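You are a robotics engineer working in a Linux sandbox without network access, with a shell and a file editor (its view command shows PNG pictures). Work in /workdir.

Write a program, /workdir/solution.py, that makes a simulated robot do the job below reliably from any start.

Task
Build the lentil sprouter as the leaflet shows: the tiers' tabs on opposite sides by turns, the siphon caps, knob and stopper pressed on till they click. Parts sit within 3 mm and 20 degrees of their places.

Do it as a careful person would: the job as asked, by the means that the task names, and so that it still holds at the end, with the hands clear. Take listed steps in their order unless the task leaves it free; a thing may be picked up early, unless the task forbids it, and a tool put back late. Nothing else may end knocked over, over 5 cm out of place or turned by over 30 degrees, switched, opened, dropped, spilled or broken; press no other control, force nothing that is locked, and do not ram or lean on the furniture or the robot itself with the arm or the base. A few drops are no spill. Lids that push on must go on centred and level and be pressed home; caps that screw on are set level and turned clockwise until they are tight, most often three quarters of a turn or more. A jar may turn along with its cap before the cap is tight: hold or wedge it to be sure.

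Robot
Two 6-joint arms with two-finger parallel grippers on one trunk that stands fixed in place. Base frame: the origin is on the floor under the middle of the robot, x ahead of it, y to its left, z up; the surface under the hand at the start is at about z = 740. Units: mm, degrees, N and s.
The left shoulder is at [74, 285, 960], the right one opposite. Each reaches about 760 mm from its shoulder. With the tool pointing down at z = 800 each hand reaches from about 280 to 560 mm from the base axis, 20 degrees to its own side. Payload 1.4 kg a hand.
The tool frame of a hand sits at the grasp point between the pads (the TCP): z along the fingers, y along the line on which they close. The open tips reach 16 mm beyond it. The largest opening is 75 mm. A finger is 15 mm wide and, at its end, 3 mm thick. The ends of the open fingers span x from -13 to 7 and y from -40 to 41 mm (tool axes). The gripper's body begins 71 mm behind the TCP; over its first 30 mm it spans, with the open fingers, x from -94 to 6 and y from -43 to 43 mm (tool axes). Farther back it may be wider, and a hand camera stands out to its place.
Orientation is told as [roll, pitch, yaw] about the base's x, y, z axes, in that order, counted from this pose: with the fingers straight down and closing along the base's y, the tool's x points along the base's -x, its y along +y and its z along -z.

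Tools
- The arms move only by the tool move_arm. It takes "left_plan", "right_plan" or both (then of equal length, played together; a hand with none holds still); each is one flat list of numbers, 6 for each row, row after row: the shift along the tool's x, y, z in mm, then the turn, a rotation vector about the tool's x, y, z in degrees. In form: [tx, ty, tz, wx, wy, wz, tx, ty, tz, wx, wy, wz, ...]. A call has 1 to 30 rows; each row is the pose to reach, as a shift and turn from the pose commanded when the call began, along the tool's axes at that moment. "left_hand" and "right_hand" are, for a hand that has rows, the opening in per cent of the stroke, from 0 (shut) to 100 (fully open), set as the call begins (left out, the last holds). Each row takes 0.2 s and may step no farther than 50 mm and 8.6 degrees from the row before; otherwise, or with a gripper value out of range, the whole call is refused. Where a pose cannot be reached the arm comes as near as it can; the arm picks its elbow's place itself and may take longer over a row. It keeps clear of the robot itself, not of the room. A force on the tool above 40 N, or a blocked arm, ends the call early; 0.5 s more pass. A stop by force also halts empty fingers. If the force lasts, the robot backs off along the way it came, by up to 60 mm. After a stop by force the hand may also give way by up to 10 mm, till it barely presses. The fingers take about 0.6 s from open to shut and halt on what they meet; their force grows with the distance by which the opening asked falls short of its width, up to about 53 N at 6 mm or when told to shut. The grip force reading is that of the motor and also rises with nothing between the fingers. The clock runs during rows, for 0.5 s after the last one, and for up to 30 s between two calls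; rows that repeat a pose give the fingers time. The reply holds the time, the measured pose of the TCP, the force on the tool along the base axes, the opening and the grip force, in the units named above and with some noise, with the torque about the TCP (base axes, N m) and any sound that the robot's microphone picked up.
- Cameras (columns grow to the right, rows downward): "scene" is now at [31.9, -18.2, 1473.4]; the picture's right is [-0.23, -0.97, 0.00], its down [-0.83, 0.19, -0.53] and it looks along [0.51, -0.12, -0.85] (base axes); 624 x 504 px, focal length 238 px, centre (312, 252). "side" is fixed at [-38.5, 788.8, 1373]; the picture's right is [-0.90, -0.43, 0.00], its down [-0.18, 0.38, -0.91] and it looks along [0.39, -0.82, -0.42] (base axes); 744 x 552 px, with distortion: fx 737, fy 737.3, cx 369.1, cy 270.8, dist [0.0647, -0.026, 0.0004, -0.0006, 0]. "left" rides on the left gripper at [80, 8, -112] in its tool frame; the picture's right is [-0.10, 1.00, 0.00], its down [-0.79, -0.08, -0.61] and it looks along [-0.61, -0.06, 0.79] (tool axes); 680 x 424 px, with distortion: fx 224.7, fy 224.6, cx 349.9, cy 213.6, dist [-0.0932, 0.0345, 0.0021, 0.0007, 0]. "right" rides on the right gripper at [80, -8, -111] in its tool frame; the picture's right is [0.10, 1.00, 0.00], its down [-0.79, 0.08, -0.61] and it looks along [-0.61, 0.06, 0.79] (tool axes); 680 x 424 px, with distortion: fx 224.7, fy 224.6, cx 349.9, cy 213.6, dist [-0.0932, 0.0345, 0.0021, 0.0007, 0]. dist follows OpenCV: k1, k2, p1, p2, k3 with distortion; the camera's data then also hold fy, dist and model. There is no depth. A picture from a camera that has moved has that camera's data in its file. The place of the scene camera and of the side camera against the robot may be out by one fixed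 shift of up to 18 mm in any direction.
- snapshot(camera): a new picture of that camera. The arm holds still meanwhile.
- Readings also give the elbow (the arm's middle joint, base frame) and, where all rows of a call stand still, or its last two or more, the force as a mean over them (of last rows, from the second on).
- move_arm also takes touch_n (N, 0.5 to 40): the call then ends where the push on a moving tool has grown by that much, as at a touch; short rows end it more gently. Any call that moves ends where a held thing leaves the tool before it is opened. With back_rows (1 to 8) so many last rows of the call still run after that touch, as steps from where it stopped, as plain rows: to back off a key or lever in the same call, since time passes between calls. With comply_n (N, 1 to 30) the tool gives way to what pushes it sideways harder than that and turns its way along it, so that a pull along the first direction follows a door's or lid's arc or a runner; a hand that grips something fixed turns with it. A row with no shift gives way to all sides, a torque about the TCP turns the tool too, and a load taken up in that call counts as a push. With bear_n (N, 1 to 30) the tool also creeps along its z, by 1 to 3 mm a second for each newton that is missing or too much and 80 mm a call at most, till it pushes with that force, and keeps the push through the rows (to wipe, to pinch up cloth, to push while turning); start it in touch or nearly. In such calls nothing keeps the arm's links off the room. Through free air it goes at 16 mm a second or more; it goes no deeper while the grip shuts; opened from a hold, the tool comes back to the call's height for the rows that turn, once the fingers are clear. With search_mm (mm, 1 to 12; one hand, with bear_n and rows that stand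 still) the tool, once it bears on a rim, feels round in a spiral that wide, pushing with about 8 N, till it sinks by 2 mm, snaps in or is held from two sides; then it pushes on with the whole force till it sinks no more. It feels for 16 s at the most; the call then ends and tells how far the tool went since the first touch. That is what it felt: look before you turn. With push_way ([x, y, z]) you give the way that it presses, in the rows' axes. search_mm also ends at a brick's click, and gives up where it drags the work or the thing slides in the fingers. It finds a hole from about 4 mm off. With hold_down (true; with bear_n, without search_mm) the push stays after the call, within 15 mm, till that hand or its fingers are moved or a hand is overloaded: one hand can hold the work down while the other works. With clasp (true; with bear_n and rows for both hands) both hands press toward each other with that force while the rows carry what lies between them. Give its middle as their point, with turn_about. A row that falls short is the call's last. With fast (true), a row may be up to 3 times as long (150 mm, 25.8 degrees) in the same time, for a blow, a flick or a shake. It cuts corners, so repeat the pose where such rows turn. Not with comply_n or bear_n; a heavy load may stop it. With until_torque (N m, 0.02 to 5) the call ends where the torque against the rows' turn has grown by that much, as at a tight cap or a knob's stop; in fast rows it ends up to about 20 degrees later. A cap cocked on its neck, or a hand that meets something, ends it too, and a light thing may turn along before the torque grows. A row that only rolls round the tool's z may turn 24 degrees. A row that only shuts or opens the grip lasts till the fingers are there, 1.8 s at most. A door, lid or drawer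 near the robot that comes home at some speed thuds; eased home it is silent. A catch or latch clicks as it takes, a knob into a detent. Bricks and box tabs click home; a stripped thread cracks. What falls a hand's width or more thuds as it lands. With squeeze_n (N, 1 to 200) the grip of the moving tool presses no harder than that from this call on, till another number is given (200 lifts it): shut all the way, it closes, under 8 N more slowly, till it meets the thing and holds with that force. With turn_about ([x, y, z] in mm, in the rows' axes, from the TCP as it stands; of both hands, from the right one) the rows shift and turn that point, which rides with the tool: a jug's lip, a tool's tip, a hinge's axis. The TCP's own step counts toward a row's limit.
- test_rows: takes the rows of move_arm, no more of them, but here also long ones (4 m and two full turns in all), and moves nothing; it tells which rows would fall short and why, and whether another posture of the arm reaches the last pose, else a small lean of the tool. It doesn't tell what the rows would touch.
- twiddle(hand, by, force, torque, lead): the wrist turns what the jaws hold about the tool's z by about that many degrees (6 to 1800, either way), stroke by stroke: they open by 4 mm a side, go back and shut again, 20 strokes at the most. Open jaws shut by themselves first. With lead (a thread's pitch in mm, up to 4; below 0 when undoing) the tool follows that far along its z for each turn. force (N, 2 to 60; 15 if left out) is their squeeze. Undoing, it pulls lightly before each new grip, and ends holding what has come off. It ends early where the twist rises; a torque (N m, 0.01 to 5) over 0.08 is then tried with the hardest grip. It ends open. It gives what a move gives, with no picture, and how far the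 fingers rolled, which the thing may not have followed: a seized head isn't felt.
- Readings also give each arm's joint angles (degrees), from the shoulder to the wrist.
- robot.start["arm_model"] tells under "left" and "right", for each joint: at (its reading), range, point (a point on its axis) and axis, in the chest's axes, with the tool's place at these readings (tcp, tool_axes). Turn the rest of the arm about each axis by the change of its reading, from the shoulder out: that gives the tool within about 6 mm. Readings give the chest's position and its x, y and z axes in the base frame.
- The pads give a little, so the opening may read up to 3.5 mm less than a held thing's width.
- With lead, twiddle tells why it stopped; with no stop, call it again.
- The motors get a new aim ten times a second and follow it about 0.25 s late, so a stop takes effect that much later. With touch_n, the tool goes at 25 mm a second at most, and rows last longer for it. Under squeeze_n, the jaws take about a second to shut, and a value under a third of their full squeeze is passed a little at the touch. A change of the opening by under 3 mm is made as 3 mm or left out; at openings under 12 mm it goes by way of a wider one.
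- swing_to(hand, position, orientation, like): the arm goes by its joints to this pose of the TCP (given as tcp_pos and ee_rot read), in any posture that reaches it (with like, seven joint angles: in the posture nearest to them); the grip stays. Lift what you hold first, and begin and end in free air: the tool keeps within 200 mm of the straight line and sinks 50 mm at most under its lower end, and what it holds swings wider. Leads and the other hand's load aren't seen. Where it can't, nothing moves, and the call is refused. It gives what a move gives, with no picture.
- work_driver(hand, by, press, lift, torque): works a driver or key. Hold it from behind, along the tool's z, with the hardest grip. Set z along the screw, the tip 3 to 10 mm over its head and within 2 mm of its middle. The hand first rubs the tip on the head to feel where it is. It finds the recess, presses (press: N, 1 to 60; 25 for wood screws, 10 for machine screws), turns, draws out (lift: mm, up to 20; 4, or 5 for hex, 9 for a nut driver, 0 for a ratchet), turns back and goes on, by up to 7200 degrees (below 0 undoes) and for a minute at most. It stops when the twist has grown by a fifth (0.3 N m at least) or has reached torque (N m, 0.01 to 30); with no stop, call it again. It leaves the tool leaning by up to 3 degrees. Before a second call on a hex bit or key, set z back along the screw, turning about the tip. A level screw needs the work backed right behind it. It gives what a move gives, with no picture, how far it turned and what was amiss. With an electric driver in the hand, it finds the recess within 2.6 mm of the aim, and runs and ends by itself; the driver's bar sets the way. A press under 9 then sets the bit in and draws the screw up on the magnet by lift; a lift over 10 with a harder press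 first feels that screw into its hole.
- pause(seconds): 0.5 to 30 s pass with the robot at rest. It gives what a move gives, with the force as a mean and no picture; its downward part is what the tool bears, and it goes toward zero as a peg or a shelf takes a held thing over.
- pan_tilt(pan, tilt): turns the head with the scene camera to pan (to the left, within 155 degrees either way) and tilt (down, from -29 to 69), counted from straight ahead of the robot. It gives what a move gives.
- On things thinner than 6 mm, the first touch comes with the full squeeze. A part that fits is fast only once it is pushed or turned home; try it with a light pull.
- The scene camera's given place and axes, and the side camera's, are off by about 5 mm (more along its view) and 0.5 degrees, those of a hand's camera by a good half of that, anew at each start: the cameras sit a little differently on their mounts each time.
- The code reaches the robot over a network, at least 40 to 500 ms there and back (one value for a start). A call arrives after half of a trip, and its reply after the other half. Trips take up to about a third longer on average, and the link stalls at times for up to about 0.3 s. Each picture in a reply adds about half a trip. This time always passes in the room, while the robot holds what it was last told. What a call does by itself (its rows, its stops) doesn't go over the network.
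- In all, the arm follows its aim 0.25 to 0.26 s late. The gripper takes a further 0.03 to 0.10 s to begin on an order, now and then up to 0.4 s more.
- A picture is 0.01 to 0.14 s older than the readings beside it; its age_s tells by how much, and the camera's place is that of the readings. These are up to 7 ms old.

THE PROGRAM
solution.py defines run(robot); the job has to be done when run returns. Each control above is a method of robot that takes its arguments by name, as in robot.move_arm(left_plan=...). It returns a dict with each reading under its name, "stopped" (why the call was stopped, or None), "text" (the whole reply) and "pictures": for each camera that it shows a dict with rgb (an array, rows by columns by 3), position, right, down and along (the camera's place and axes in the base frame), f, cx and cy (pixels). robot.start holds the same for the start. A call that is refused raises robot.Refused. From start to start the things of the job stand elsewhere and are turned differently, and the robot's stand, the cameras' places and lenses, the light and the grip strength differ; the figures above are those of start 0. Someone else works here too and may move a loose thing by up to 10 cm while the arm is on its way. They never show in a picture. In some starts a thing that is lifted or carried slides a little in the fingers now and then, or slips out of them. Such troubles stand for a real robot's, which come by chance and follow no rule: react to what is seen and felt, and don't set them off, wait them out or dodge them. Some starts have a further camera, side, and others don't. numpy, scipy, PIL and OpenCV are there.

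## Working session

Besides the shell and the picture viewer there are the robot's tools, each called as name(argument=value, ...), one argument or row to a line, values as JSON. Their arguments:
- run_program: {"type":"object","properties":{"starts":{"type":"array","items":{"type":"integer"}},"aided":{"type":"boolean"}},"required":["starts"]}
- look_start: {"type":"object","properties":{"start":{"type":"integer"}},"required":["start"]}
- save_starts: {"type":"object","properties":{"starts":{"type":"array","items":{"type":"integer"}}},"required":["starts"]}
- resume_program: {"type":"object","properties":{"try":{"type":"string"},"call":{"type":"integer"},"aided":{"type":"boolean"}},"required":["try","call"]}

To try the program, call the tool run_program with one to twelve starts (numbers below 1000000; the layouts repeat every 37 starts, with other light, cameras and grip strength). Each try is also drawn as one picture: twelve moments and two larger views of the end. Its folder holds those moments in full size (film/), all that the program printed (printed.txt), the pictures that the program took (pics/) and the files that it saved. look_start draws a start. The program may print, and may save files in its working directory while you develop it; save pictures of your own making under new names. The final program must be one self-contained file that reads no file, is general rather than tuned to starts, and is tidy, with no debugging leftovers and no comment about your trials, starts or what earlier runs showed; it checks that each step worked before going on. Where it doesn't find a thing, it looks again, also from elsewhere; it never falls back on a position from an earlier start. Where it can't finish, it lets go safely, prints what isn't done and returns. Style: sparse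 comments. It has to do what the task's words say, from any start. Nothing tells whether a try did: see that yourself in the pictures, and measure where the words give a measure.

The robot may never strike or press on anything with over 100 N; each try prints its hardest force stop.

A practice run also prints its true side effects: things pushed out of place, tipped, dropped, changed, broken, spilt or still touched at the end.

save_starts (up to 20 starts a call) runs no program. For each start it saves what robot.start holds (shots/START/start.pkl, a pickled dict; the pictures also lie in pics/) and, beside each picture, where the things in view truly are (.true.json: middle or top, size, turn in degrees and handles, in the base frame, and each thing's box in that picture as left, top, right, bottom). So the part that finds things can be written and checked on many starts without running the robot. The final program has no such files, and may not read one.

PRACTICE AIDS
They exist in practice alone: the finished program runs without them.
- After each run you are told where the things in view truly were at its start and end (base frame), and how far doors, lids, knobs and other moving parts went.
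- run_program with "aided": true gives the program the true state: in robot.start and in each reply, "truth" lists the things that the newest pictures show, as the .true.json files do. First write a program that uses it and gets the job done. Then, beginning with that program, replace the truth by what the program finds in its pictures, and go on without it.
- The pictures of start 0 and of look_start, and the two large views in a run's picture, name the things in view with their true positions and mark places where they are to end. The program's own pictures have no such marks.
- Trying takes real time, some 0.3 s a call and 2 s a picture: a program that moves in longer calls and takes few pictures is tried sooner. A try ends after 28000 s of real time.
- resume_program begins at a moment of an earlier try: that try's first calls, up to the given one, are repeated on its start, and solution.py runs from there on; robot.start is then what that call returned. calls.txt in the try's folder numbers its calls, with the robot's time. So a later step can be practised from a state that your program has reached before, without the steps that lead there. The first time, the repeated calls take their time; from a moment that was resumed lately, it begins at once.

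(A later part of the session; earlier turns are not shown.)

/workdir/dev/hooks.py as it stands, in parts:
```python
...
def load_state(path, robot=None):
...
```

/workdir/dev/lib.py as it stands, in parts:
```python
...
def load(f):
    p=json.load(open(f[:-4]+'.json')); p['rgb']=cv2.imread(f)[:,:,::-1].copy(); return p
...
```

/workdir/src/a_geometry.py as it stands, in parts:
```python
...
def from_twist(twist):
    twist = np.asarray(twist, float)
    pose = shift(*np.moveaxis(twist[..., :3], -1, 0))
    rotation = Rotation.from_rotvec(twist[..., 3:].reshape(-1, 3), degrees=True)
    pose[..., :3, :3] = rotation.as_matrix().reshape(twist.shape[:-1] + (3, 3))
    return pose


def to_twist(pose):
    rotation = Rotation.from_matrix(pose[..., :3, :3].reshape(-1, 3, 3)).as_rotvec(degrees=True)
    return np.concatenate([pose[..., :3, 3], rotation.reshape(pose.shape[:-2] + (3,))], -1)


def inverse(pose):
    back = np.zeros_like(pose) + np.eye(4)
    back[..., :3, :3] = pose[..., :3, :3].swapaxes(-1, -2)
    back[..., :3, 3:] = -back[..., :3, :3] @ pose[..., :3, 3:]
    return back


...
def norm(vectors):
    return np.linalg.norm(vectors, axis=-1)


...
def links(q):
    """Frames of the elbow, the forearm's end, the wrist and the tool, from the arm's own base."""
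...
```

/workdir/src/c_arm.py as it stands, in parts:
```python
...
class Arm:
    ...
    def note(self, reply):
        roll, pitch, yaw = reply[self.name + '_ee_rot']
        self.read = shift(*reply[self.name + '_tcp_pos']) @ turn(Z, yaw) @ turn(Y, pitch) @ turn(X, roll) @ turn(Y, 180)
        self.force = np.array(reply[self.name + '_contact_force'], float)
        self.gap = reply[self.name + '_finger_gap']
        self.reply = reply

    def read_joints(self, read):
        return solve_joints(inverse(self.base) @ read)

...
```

```bash
cd /workdir; grep -v -e sight -e 'miss' -e '749.0\]' runs/015_start3/out.txt | grep -e RES -e OFF -e TRUTH -e touch_n -e bear_n -e Error| cut -c1-420 | sed 's/err \[[^]]*\]//'
```

```text
109  137.9 OFF 2.5 0 [3.37 0.34 3.51]
110  139.4   play right 7 {'touch_n': 5} -> [ 451.32 -227.74  839.  ]  F [-1.8 -0.2  0. ] gap 16.8 stopped in row 5 (right hand): the force on the tool changed by as much as was asked; the commanded pose now lies on the row's line, as far along as the tool got None ["stopped in row 5 (right hand): the force on the tool changed by as much as was asked; the commanded pose 
110  139.4 RES 2.5 0 [ 2.33 -0.27  0.05] [-1.8 -0.2  0. ]
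111  139.4 TRUTH green sprouting tier [450.0, -212.0, 805.0] yaw -89.0 tilt 0 [784.0, 826.0]
111  139.4 TRUTH siphon cap [453.0, -224.0, 824.0] yaw 48.0 tilt 1 [813.0, 835.0]
117  144.4 OFF -2.5 0 [-4.34 -0.83  2.31]
118  145.9   play right 7 {'touch_n': 5} -> [ 444.74 -228.75  838.44]  F [-0.1 -0.5  0.3] gap 16.8 stopped in row 5 (right hand): the force on the tool changed by as much as was asked; the commanded pose now lies on the row's line, as far along as the tool got None ["stopped in row 5 (right hand): the force on the tool changed by as much as was asked; the commanded pose 
118  145.9 RES -2.5 0 [-4.29 -1.3  -0.5 ] [-0.1 -0.5  0.3]
119  145.9 TRUTH green sprouting tier [450.0, -213.0, 805.0] yaw -89.0 tilt 0 [784.0, 826.0]
119  145.9 TRUTH siphon cap [447.0, -226.0, 823.0] yaw 48.0 tilt 1 [812.0, 834.0]
125  150.9 OFF 0 2.5 [-0.49  2.41  3.25]
126  152.5   play right 7 {'touch_n': 5} -> [ 449.13 -224.68  838.38]  F [-0.2 -0.9  2. ] gap 16.8 stopped in row 5 (right hand): the force on the tool changed by as much as was asked; the commanded pose now lies on the row's line, as far along as the tool got None ["stopped in row 5 (right hand): the force on the tool changed by as much as was asked; the commanded pose 
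126  152.5 RES 0 2.5 [ 0.3   2.92 -0.58] [-0.2 -0.9  2. ]
127  152.5 TRUTH green sprouting tier [450.0, -213.0, 805.0] yaw -89.0 tilt 0 [784.0, 826.0]
127  152.5 TRUTH siphon cap [451.0, -222.0, 823.0] yaw 48.0 tilt 1 [812.0, 834.0]
133  157.8 OFF 0 -2.5 [-0.21 -2.76  3.47]
134  159.8   play right 7 {'touch_n': 5} -> [ 448.78 -230.15  830.05]  F [-0.1 -1.1  0.4] gap 16.8 None None []
134  159.8 RES 0 -2.5 [-0.21 -2.61 -8.9 ] [-0.1 -1.1  0.4]
135  159.8 TRUTH green sprouting tier [450.0, -213.0, 805.0] yaw -89.0 tilt 0 [784.0, 826.0]
135  159.8 TRUTH siphon cap [451.0, -227.0, 815.0] yaw 48.0 tilt 1 [804.0, 826.0]
141  165.3 OFF 4 0 [ 4.94 -0.58  3.42]
142  167.0   play right 8 {'touch_n': 5} -> [ 452.02 -228.82  838.92]  F [-3.3 -0.9  0.5] gap 16.8 stopped in row 6 (right hand): the force on the tool changed by as much as was asked; the commanded pose now lies on the row's line, as far along as the tool got None ["stopped in row 6 (right hand): the force on the tool changed by as much as was asked; the commanded pose 
142  167.0 RES 4 0 [ 2.96 -1.34 -0.03] [-3.3 -0.9  0.5]
143  167.0 TRUTH green sprouting tier [450.0, -213.0, 805.0] yaw -89.0 tilt 0 [784.0, 826.0]
143  167.0 TRUTH siphon cap [454.0, -225.0, 824.0] yaw 48.0 tilt 1 [812.0, 835.0]
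147  170.7 OFF -4 0 [-3.85 -0.32  3.13]
148  172.4   play right 7 {'touch_n': 5} -> [ 445.52 -227.79  838.48]  F [-0.4  0.3  0.7] gap 16.8 stopped in row 6 (right hand): the force on the tool changed by as much as was asked; the commanded pose now lies on the row's line, as far along as the tool got None ["stopped in row 6 (right hand): the force on the tool changed by as much as was asked; the commanded pose 
148  172.4 RES -4 0 [-3.19 -0.25 -0.48] [-0.4  0.3  0.7]
149  172.4 TRUTH green sprouting tier [450.0, -213.0, 805.0] yaw -89.0 tilt 0 [784.0, 826.0]
149  172.4 TRUTH siphon cap [447.0, -225.0, 823.0] yaw 48.0 tilt 0 [812.0, 834.0]
155  177.4 OFF 0 4 [-1.23  4.15  2.65]
156  179.3   play right 8 {'touch_n': 5} -> [ 448.05 -223.72  838.67]  F [0.2 0.2 0.9] gap 16.8 stopped in row 7 (right hand): the force on the tool changed by as much as was asked; the commanded pose now lies on the row's line, as far along as the tool got None ["stopped in row 7 (right hand): the force on the tool changed by as much as was asked; the commanded pose now
156  179.3 RES 0 4 [-0.86  3.63 -0.27] [0.2 0.2 0.9]
157  179.3 TRUTH green sprouting tier [450.0, -213.0, 805.0] yaw -89.0 tilt 0 [784.0, 826.0]
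157  179.3 TRUTH siphon cap [450.0, -221.0, 823.0] yaw 48.0 tilt 0 [812.0, 834.0]
163  184.5 OFF 0 -4 [-1.47 -3.58  1.87]
164  185.9   play right 8 {'touch_n': 5} -> [ 447.91 -230.64  837.5 ]  F [ 1.3 -0.3  0.1] gap 16.8 stopped in row 5 (right hand): the force on the tool changed by as much as was asked; the commanded pose now lies on the row's line, as far along as the tool got None ["stopped in row 5 (right hand): the force on the tool changed by as much as was asked; the commanded pose 
164  185.9 RES 0 -4 [-1.   -3.11 -1.45] [ 1.3 -0.3  0.1]
165  185.9 TRUTH green sprouting tier [450.0, -213.0, 805.0] yaw -89.0 tilt 0 [784.0, 826.0]
165  185.9 TRUTH siphon cap [450.0, -228.0, 822.0] yaw 48.0 tilt 1 [811.0, 833.0]
172  208.9   play right 3 {'bear_n': 12, 'search_mm': 8, 'push_way': [np.float64(-0.0949516669310087), np.float64(0.0022410120441982476), np.float64(0.9954793613189781)]} -> [ 453.37 -218.19  836.71]  F [-3.  -1.6  6.1] gap 16.8 None None ['the right tool went since the first touch: [-1.2, 3.2, -0.5]']
172  208.9 RES search [ 3.27  7.99 -2.08] [-3.  -1.6  6.1]
173  208.9 TRUTH green sprouting tier [450.0, -214.0, 805.0] yaw -88.0 tilt 0 [784.0, 826.0]
173  208.9 TRUTH siphon cap [454.0, -218.0, 823.0] yaw 49.0 tilt 5 [811.0, 834.0]
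174  209.9 RES after [ 3.47  8.09 -2.07] [-2.4 -1.   6.7]
```

```bash
cd /workdir/dev; cat > t5.py <<'E'
exec(open('lib.py').read())
c=load_state('/workdir/runs/010_start3/state_079_placed.pkl'); arm=c.arms[0]
seqs=[]
for run in ('009','010','011','012','013','015'):
    st,calls=pickle.load(open(f'../runs/{run}_start3/calls.pkl','rb'))
    arm.note(st); seq=[]
    for name,kw,r in calls:
        if name!='move_arm' or 'right_plan' not in kw: continue
        rows=np.array(kw['right_plan']).reshape(-1,6)
        q0=arm.q; path=arm.read_joints(arm.read@from_twist(rows)); f0=norm(arm.force); arm.note(r)
        ok=not r['stopped'] and norm(arm.force)<3.5 and f0<3.5 and 'bear_n' not in kw
        seq.append((q0,path,arm.q,ok))
    seqs.append(seq)
pickle.dump(seqs,open('fr.pkl','wb'))
def sim(d,j,show=False):
    res=[];raw=[]
    for seq in seqs:
        s=0;n=0
        for q0,path,q1,ok in seq:
            q=q0[j]; 
            cmd=path[:,j]+d*s
            for cc in cmd: q=np.clip(q,cc-d,cc+d)
            if ok and n>0: res.append(q1[j]-q); raw.append(q1[j]-path[-1,j])
            if show and ok: print('%7.2f %7.2f | s %5.2f pred %6.2f got %6.2f'%(path[-1,j]-q0[j], path[-1,j]-(path[-2,j] if len(path)>1 else q0[j]),s,q-path[-1,j],q1[j]-path[-1,j]))
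            s=np.clip((cmd[-1]-(q if abs(q-q0[j])>1 else q1[j]))/d,-1,1); n=n+1 if ok else 0
    return np.std(res),np.std(raw)
for j in range(6):
    print(j,[('%.2f:%.3f'%(d,sim(d,j)[0])) for d in (.03,.06,.1,.13,.16,.2,.25,.3,.35,.4,.5)],'raw %.3f'%sim(.1,j)[1])
seqs=seqs[-1:]; sim(.12,0,True)
E
python t5.py
```

```text
0 ['0.03:0.094', '0.06:0.096', '0.10:0.102', '0.13:0.111', '0.16:0.122', '0.20:0.138', '0.25:0.161', '0.30:0.183', '0.35:0.206', '0.40:0.230', '0.50:0.276'] raw 0.098
1 ['0.03:0.230', '0.06:0.217', '0.10:0.207', '0.13:0.201', '0.16:0.198', '0.20:0.201', '0.25:0.215', '0.30:0.235', '0.35:0.259', '0.40:0.289', '0.50:0.353'] raw 0.244
2 ['0.03:0.323', '0.06:0.324', '0.10:0.326', '0.13:0.327', '0.16:0.331', '0.20:0.337', '0.25:0.351', '0.30:0.366', '0.35:0.385', '0.40:0.407', '0.50:0.468'] raw 0.326
3 ['0.03:0.291', '0.06:0.282', '0.10:0.272', '0.13:0.268', '0.16:0.268', '0.20:0.268', '0.25:0.271', '0.30:0.281', '0.35:0.295', '0.40:0.313', '0.50:0.360'] raw 0.303
4 ['0.03:0.191', '0.06:0.186', '0.10:0.177', '0.13:0.172', '0.16:0.167', '0.20:0.157', '0.25:0.143', '0.30:0.136', '0.35:0.139', '0.40:0.146', '0.50:0.176'] raw 0.199
5 ['0.03:0.180', '0.06:0.168', '0.10:0.156', '0.13:0.147', '0.16:0.140', '0.20:0.130', '0.25:0.125', '0.30:0.131', '0.35:0.145', '0.40:0.162', '0.50:0.204'] raw 0.192
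   0.02    0.01 | s  0.00 pred  -0.02 got   0.03
  -0.03   -0.03 | s -0.23 pred   0.03 got  -0.06
   0.06    0.06 | s  0.28 pred  -0.06 got   0.00
  -0.00   -0.00 | s  0.27 pred   0.00 got   0.02
  -0.02   -0.02 | s  0.06 pred   0.02 got  -0.00
  -0.01   -0.00 | s  0.08 pred   0.01 got   0.04
   0.11    0.06 | s -0.26 pred  -0.11 got   0.09
  -0.09   -0.09 | s -1.00 pred   0.00 got   0.05
  -0.05   -0.05 | s -1.00 pred   0.00 got   0.05
  -0.05   -0.05 | s -1.00 pred   0.00 got  -0.08
   0.08    0.08 | s -0.32 pred  -0.08 got  -0.06
  -0.01   -0.00 | s  0.26 pred   0.01 got   0.14
   0.15    0.07 | s -0.91 pred  -0.15 got  -0.05
   0.05    0.05 | s -0.47 pred  -0.05 got   0.02
  -0.02   -0.02 | s -0.60 pred   0.02 got  -0.03
   0.03    0.03 | s -0.37 pred  -0.03 got  -0.11
   0.11    0.11 | s  0.55 pred  -0.05 got  -0.11
  -0.01   -0.00 | s  0.33 pred   0.01 got  -0.00
  -0.61   -0.20 | s  0.37 pred   0.16 got   0.16
  -0.16   -0.16 | s -0.99 pred   0.00 got   0.10
  -0.10   -0.10 | s -1.00 pred   0.00 got  -0.11
   0.11    0.11 | s -0.08 pred  -0.11 got  -0.09
   0.09    0.09 | s  0.69 pred  -0.04 got  -0.06
   0.02    0.00 | s  1.00 pred   0.00 got   0.02
  -0.02   -0.00 | s  0.85 pred   0.02 got   0.00
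   0.22    0.07 | s  0.82 pred  -0.02 got  -0.04
   0.05    0.05 | s  1.00 pred   0.00 got  -0.03
   0.03    0.03 | s  1.00 pred   0.00 got   0.02
  -0.02   -0.02 | s  0.80 pred   0.02 got   0.21
  -0.21   -0.21 | s -0.97 pred   0.00 got  -0.12
  -0.01   -0.00 | s  0.21 pred   0.01 got  -0.10
   0.49    0.17 | s  1.00 pred   0.00 got   0.08
  -0.08   -0.08 | s  0.33 pred   0.08 got  -0.01
   0.01    0.01 | s  0.43 pred  -0.01 got  -0.02
  -0.01   -0.00 | s  0.88 pred   0.01 got   0.06
   0.34    0.17 | s  0.34 pred  -0.08 got  -0.08
   0.08    0.08 | s  1.00 pred   0.00 got   0.14
  -0.14   -0.14 | s -0.20 pred   0.10 got  -0.13
   0.13    0.13 | s  0.89 pred  -0.01 got  -0.09
   0.09    0.09 | s  1.00 pred   0.00 got   0.14
  -0.01   -0.00 | s -0.26 pred   0.01 got  -0.06
  -1.10   -0.37 | s  0.28 pred   0.15 got   0.08
  -0.08   -0.08 | s -0.41 pred   0.07 got  -0.06
   0.06    0.06 | s  0.07 pred  -0.06 got  -0.07
   0.07    0.07 | s  0.62 pred  -0.05 got   0.00
  -0.00   -0.00 | s  0.62 pred   0.00 got   0.13
  -0.01   -0.00 | s -0.82 pred   0.01 got  -0.01
   0.70    0.17 | s -0.70 pred  -0.20 got  -0.16
   0.17    0.17 | s  0.66 pred  -0.04 got  -0.04
   0.04    0.04 | s  1.00 pred   0.00 got   0.03
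  -0.03   -0.03 | s  0.74 pred   0.03 got   0.09
  -0.09   -0.09 | s  0.02 pred   0.09 got   0.01
```

```bash
cd /workdir/dev; cat > t4.py <<'E'
exec(open('lib.py').read())
c=load_state('/workdir/runs/010_start3/state_079_placed.pkl'); arm=c.arms[0]
D=[];T=[]
for run in ('011','013','014'):
    st,calls=pickle.load(open(f'../runs/{run}_start3/calls.pkl','rb'))
    arm.note(st); prev=None
    for name,kw,r in calls:
        if name!='move_arm': continue
        row=np.array(kw['right_plan']).reshape(-1,6)
        tgt=arm.read_joints(arm.read@from_twist(row[-1])); q0=arm.q; arm.note(r); q=arm.q
        P=arm.base@links(q+0.01*np.vstack([np.zeros(6),np.eye(6)]))[3]
        tw=to_twist(inverse(P[0])@P[1:])/0.01
        R=P[0,:3,:3]
        tau=-(np.degrees(1)*tw[:,:3]@R.T@arm.force/1000+tw[:,3:]@R.T@np.array(r['right_wrist_torque']))
        if prev is not None and np.abs(q-q0).max()<8: D.append(tgt-q); T.append(tau-prev)
        prev=tau
D=np.array(D);T=np.array(T)
for j in range(6):
    print(j,'K',(D[:,j]@T[:,j])/(D[:,j]@D[:,j]),(T[:,j]@T[:,j])/(D[:,j]@T[:,j]),'corr',np.corrcoef(D[:,j],T[:,j])[0,1],D[:,j].std())
E
python t4.py | cut -c1-170
```

```text
0 K 0.9132932674683983 25.090808230216748 corr 0.19626163050609258 0.09031005342499938
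1 K 5.800322520163571 10.66656759782331 corr 0.7372811952289077 0.32002292522824755
2 K 0.8752878379085431 7.013395041588445 corr 0.35223388182652826 0.4999351442812996
3 K 0.1890445819198446 1.130617939686718 corr 0.41031484356579306 0.8236244674296181
4 K 0.1001989470209627 5.150863887484642 corr 0.13680637816696664 0.18954133470782195
5 K 0.04429636639558892 6.054143546679915 corr 0.08766635132013123 0.11163381619017078
```

```bash
cd /workdir; grep -e 'TRUTH sprouter catch' -e MOVED runs/010_start3/out.txt | head -5
```

```text
 17   30.5     MOVED bowl [-47.91  19.2   -0.67]
 23   39.8 TRUTH sprouter catch bowl [460.0, -170.0, 767.0] yaw -86.0 tilt 3 [739.0, 796.0]
 26   41.2 TRUTH sprouter catch bowl [463.0, -170.0, 808.0] yaw -86.0 tilt 2 [781.0, 836.0]
 36   51.7 TRUTH sprouter catch bowl [450.0, -203.0, 767.0] yaw -86.0 tilt 2 [739.0, 794.0]
 40   54.5 TRUTH sprouter catch bowl [449.0, -203.0, 765.0] yaw -86.0 tilt 0 [740.0, 790.0]
```

```bash
cd /workdir; ls runs/010_start3/pics | grep png | tr '\n' ' '; grep -n -e held -e 'look right' -e 'sight bowl' runs/010_start3/out.txt | cut -c1-140 | tail -22
```

```text
020_right.png 022_right.png 025_right.png 029_side.png 032_right.png 033_side.png 044_side.png 048_right.png 049_side.png 052_right.png 054_right.png 056_right.png 061_side.png 063_right.png 064_side.png 067_right.png 068_side.png 071_side.png 083_side.png 086_right.png 087_side.png 090_right.png 092_right.png 095_right.png 3: 17   30.5     sight bowl         d 203 shown 0.73 q 0.97 [-47.84  19.27  -0.7 ]
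7: 17   30.5   look right 3 wobble [ 0.34 -0.15 -0.72  0.14  0.12 -0.13] miss [ 0.07 -0.2   0.23  0.09  0.03 -0.06 -0.63  0.24 -0.73]
11: 19   35.6     sight bowl         d 195 shown 0.91 q 0.96 [0.31 1.23 0.42]
16: 19   35.6   look right 5 wobble [ 0.22 -0.44 -0.12  0.05 -0.03  0.04] miss [ 0.04 -0.12  0.39  0.08  0.05 -0.5   0.97 -0.18  0.88 -0.12 
25: 25   41.2   look right 3 wobble [-0.24 -0.88  0.66  0.13 -0.08 -0.1 ] miss [-0.56 -0.01  0.99  1.5  -0.27  1.4   0.12 -0.04 -0.04]
26: 25   41.2   held bowl shown 0.79 q 0.75 [ 1.62 -1.54  3.22] sd [0.32 0.18 0.35]
42: 39   54.5     sight bowl         d 196 shown 0.93 q 0.95 [ 0.82 -0.33  0.37]
48: 39   54.5   look right 6 wobble [-0.4  -0.02  0.39 -0.03  0.06 -0.09] miss [ 0.06 -0.1   0.19  0.27 -0.03 -1.05  1.13 -0.32  1.41  0.62 
52: 42   59.5     sight bowl         d 203 shown 0.83 q 0.96 [-0.32 -0.43 -1.07]
57: 42   59.5   look right 5 wobble [-0.11  0.28 -0.33 -0.01  0.16  0.04] miss [ 0.05 -0.32  0.29  0.06  0.13 -0.1  -0.42 -0.08 -0.72  1.09 
61: 44   61.9   look right 1 wobble [ 0.31 -0.56 -0.18  0.1   0.05  0.02] miss [-0.03  0.07 -0.03]
68: 46   63.6   look right 2 wobble [ 0.38 -0.34 -0.32  0.1   0.04  0.06] miss [ 0.02  0.07  0.03 -1.74  1.16 -1.47]
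74: 52   69.0   look right 1 wobble [ 0.11 -0.32 -0.3   0.06  0.04 -0.02] miss [-1.21  0.91 -1.07]
75: 52   69.0   held green tier shown 0.78 q 1.00 [-1.09  0.37  0.57] sd [0.28 0.24 0.34]
79: 55   73.4     sight bowl         d 218 shown 0.54 q 0.90 [0.38 0.85 1.76]
84: 55   73.4   look right 5 wobble [-0.12  0.07  0.03  0.03 -0.06 -0.06] miss [-0.46  1.07 -1.87  0.46  0.   -2.36 -0.29 -2.1   2.52 -2.18 
85: 55   73.4   held green tier shown 0.78 q 0.94 [0.32 1.08 0.6 ] sd [0.29 0.26 0.36]
110: 72   88.8   look right 5 wobble [-0.08 -0.   -0.93  0.12  0.12  0.02] miss [ 0.2  -0.32  0.63 -0.2   0.08  0.19 -0.09 -1.02  1.08 -2.19
120: 75   94.3   look right 5 wobble [ 0.26 -0.29 -0.31 -0.04  0.01 -0.12] miss [-1.48 -2.31  3.09 -0.87  0.55 -0.84 -0.57 -0.14 -0.84  3.54
130: 77   97.3   look right 6 wobble [ 0.27  0.51  0.4  -0.19  0.05 -0.14] miss [ -1.01  -0.57   3.78  -0.58   0.33  -0.58  -0.68  -0.27   0
141: 79  102.2   look right 7 wobble [-0.51  0.28 -0.11 -0.12 -0.15  0.04] miss [ -0.04  -1.34   3.26  -0.29  -0.14  -0.54   4.77  -2.92  11
```

```bash
cd /workdir; python -c "
import cv2,numpy as np
ims=[cv2.imread(f'runs/010_start3/pics/{n}_right.png')[::-1,::-1] for n in ('067','086')]
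cv2.imwrite('dev/a.png',np.hstack(ims))
"
```

```text
(no output)
```

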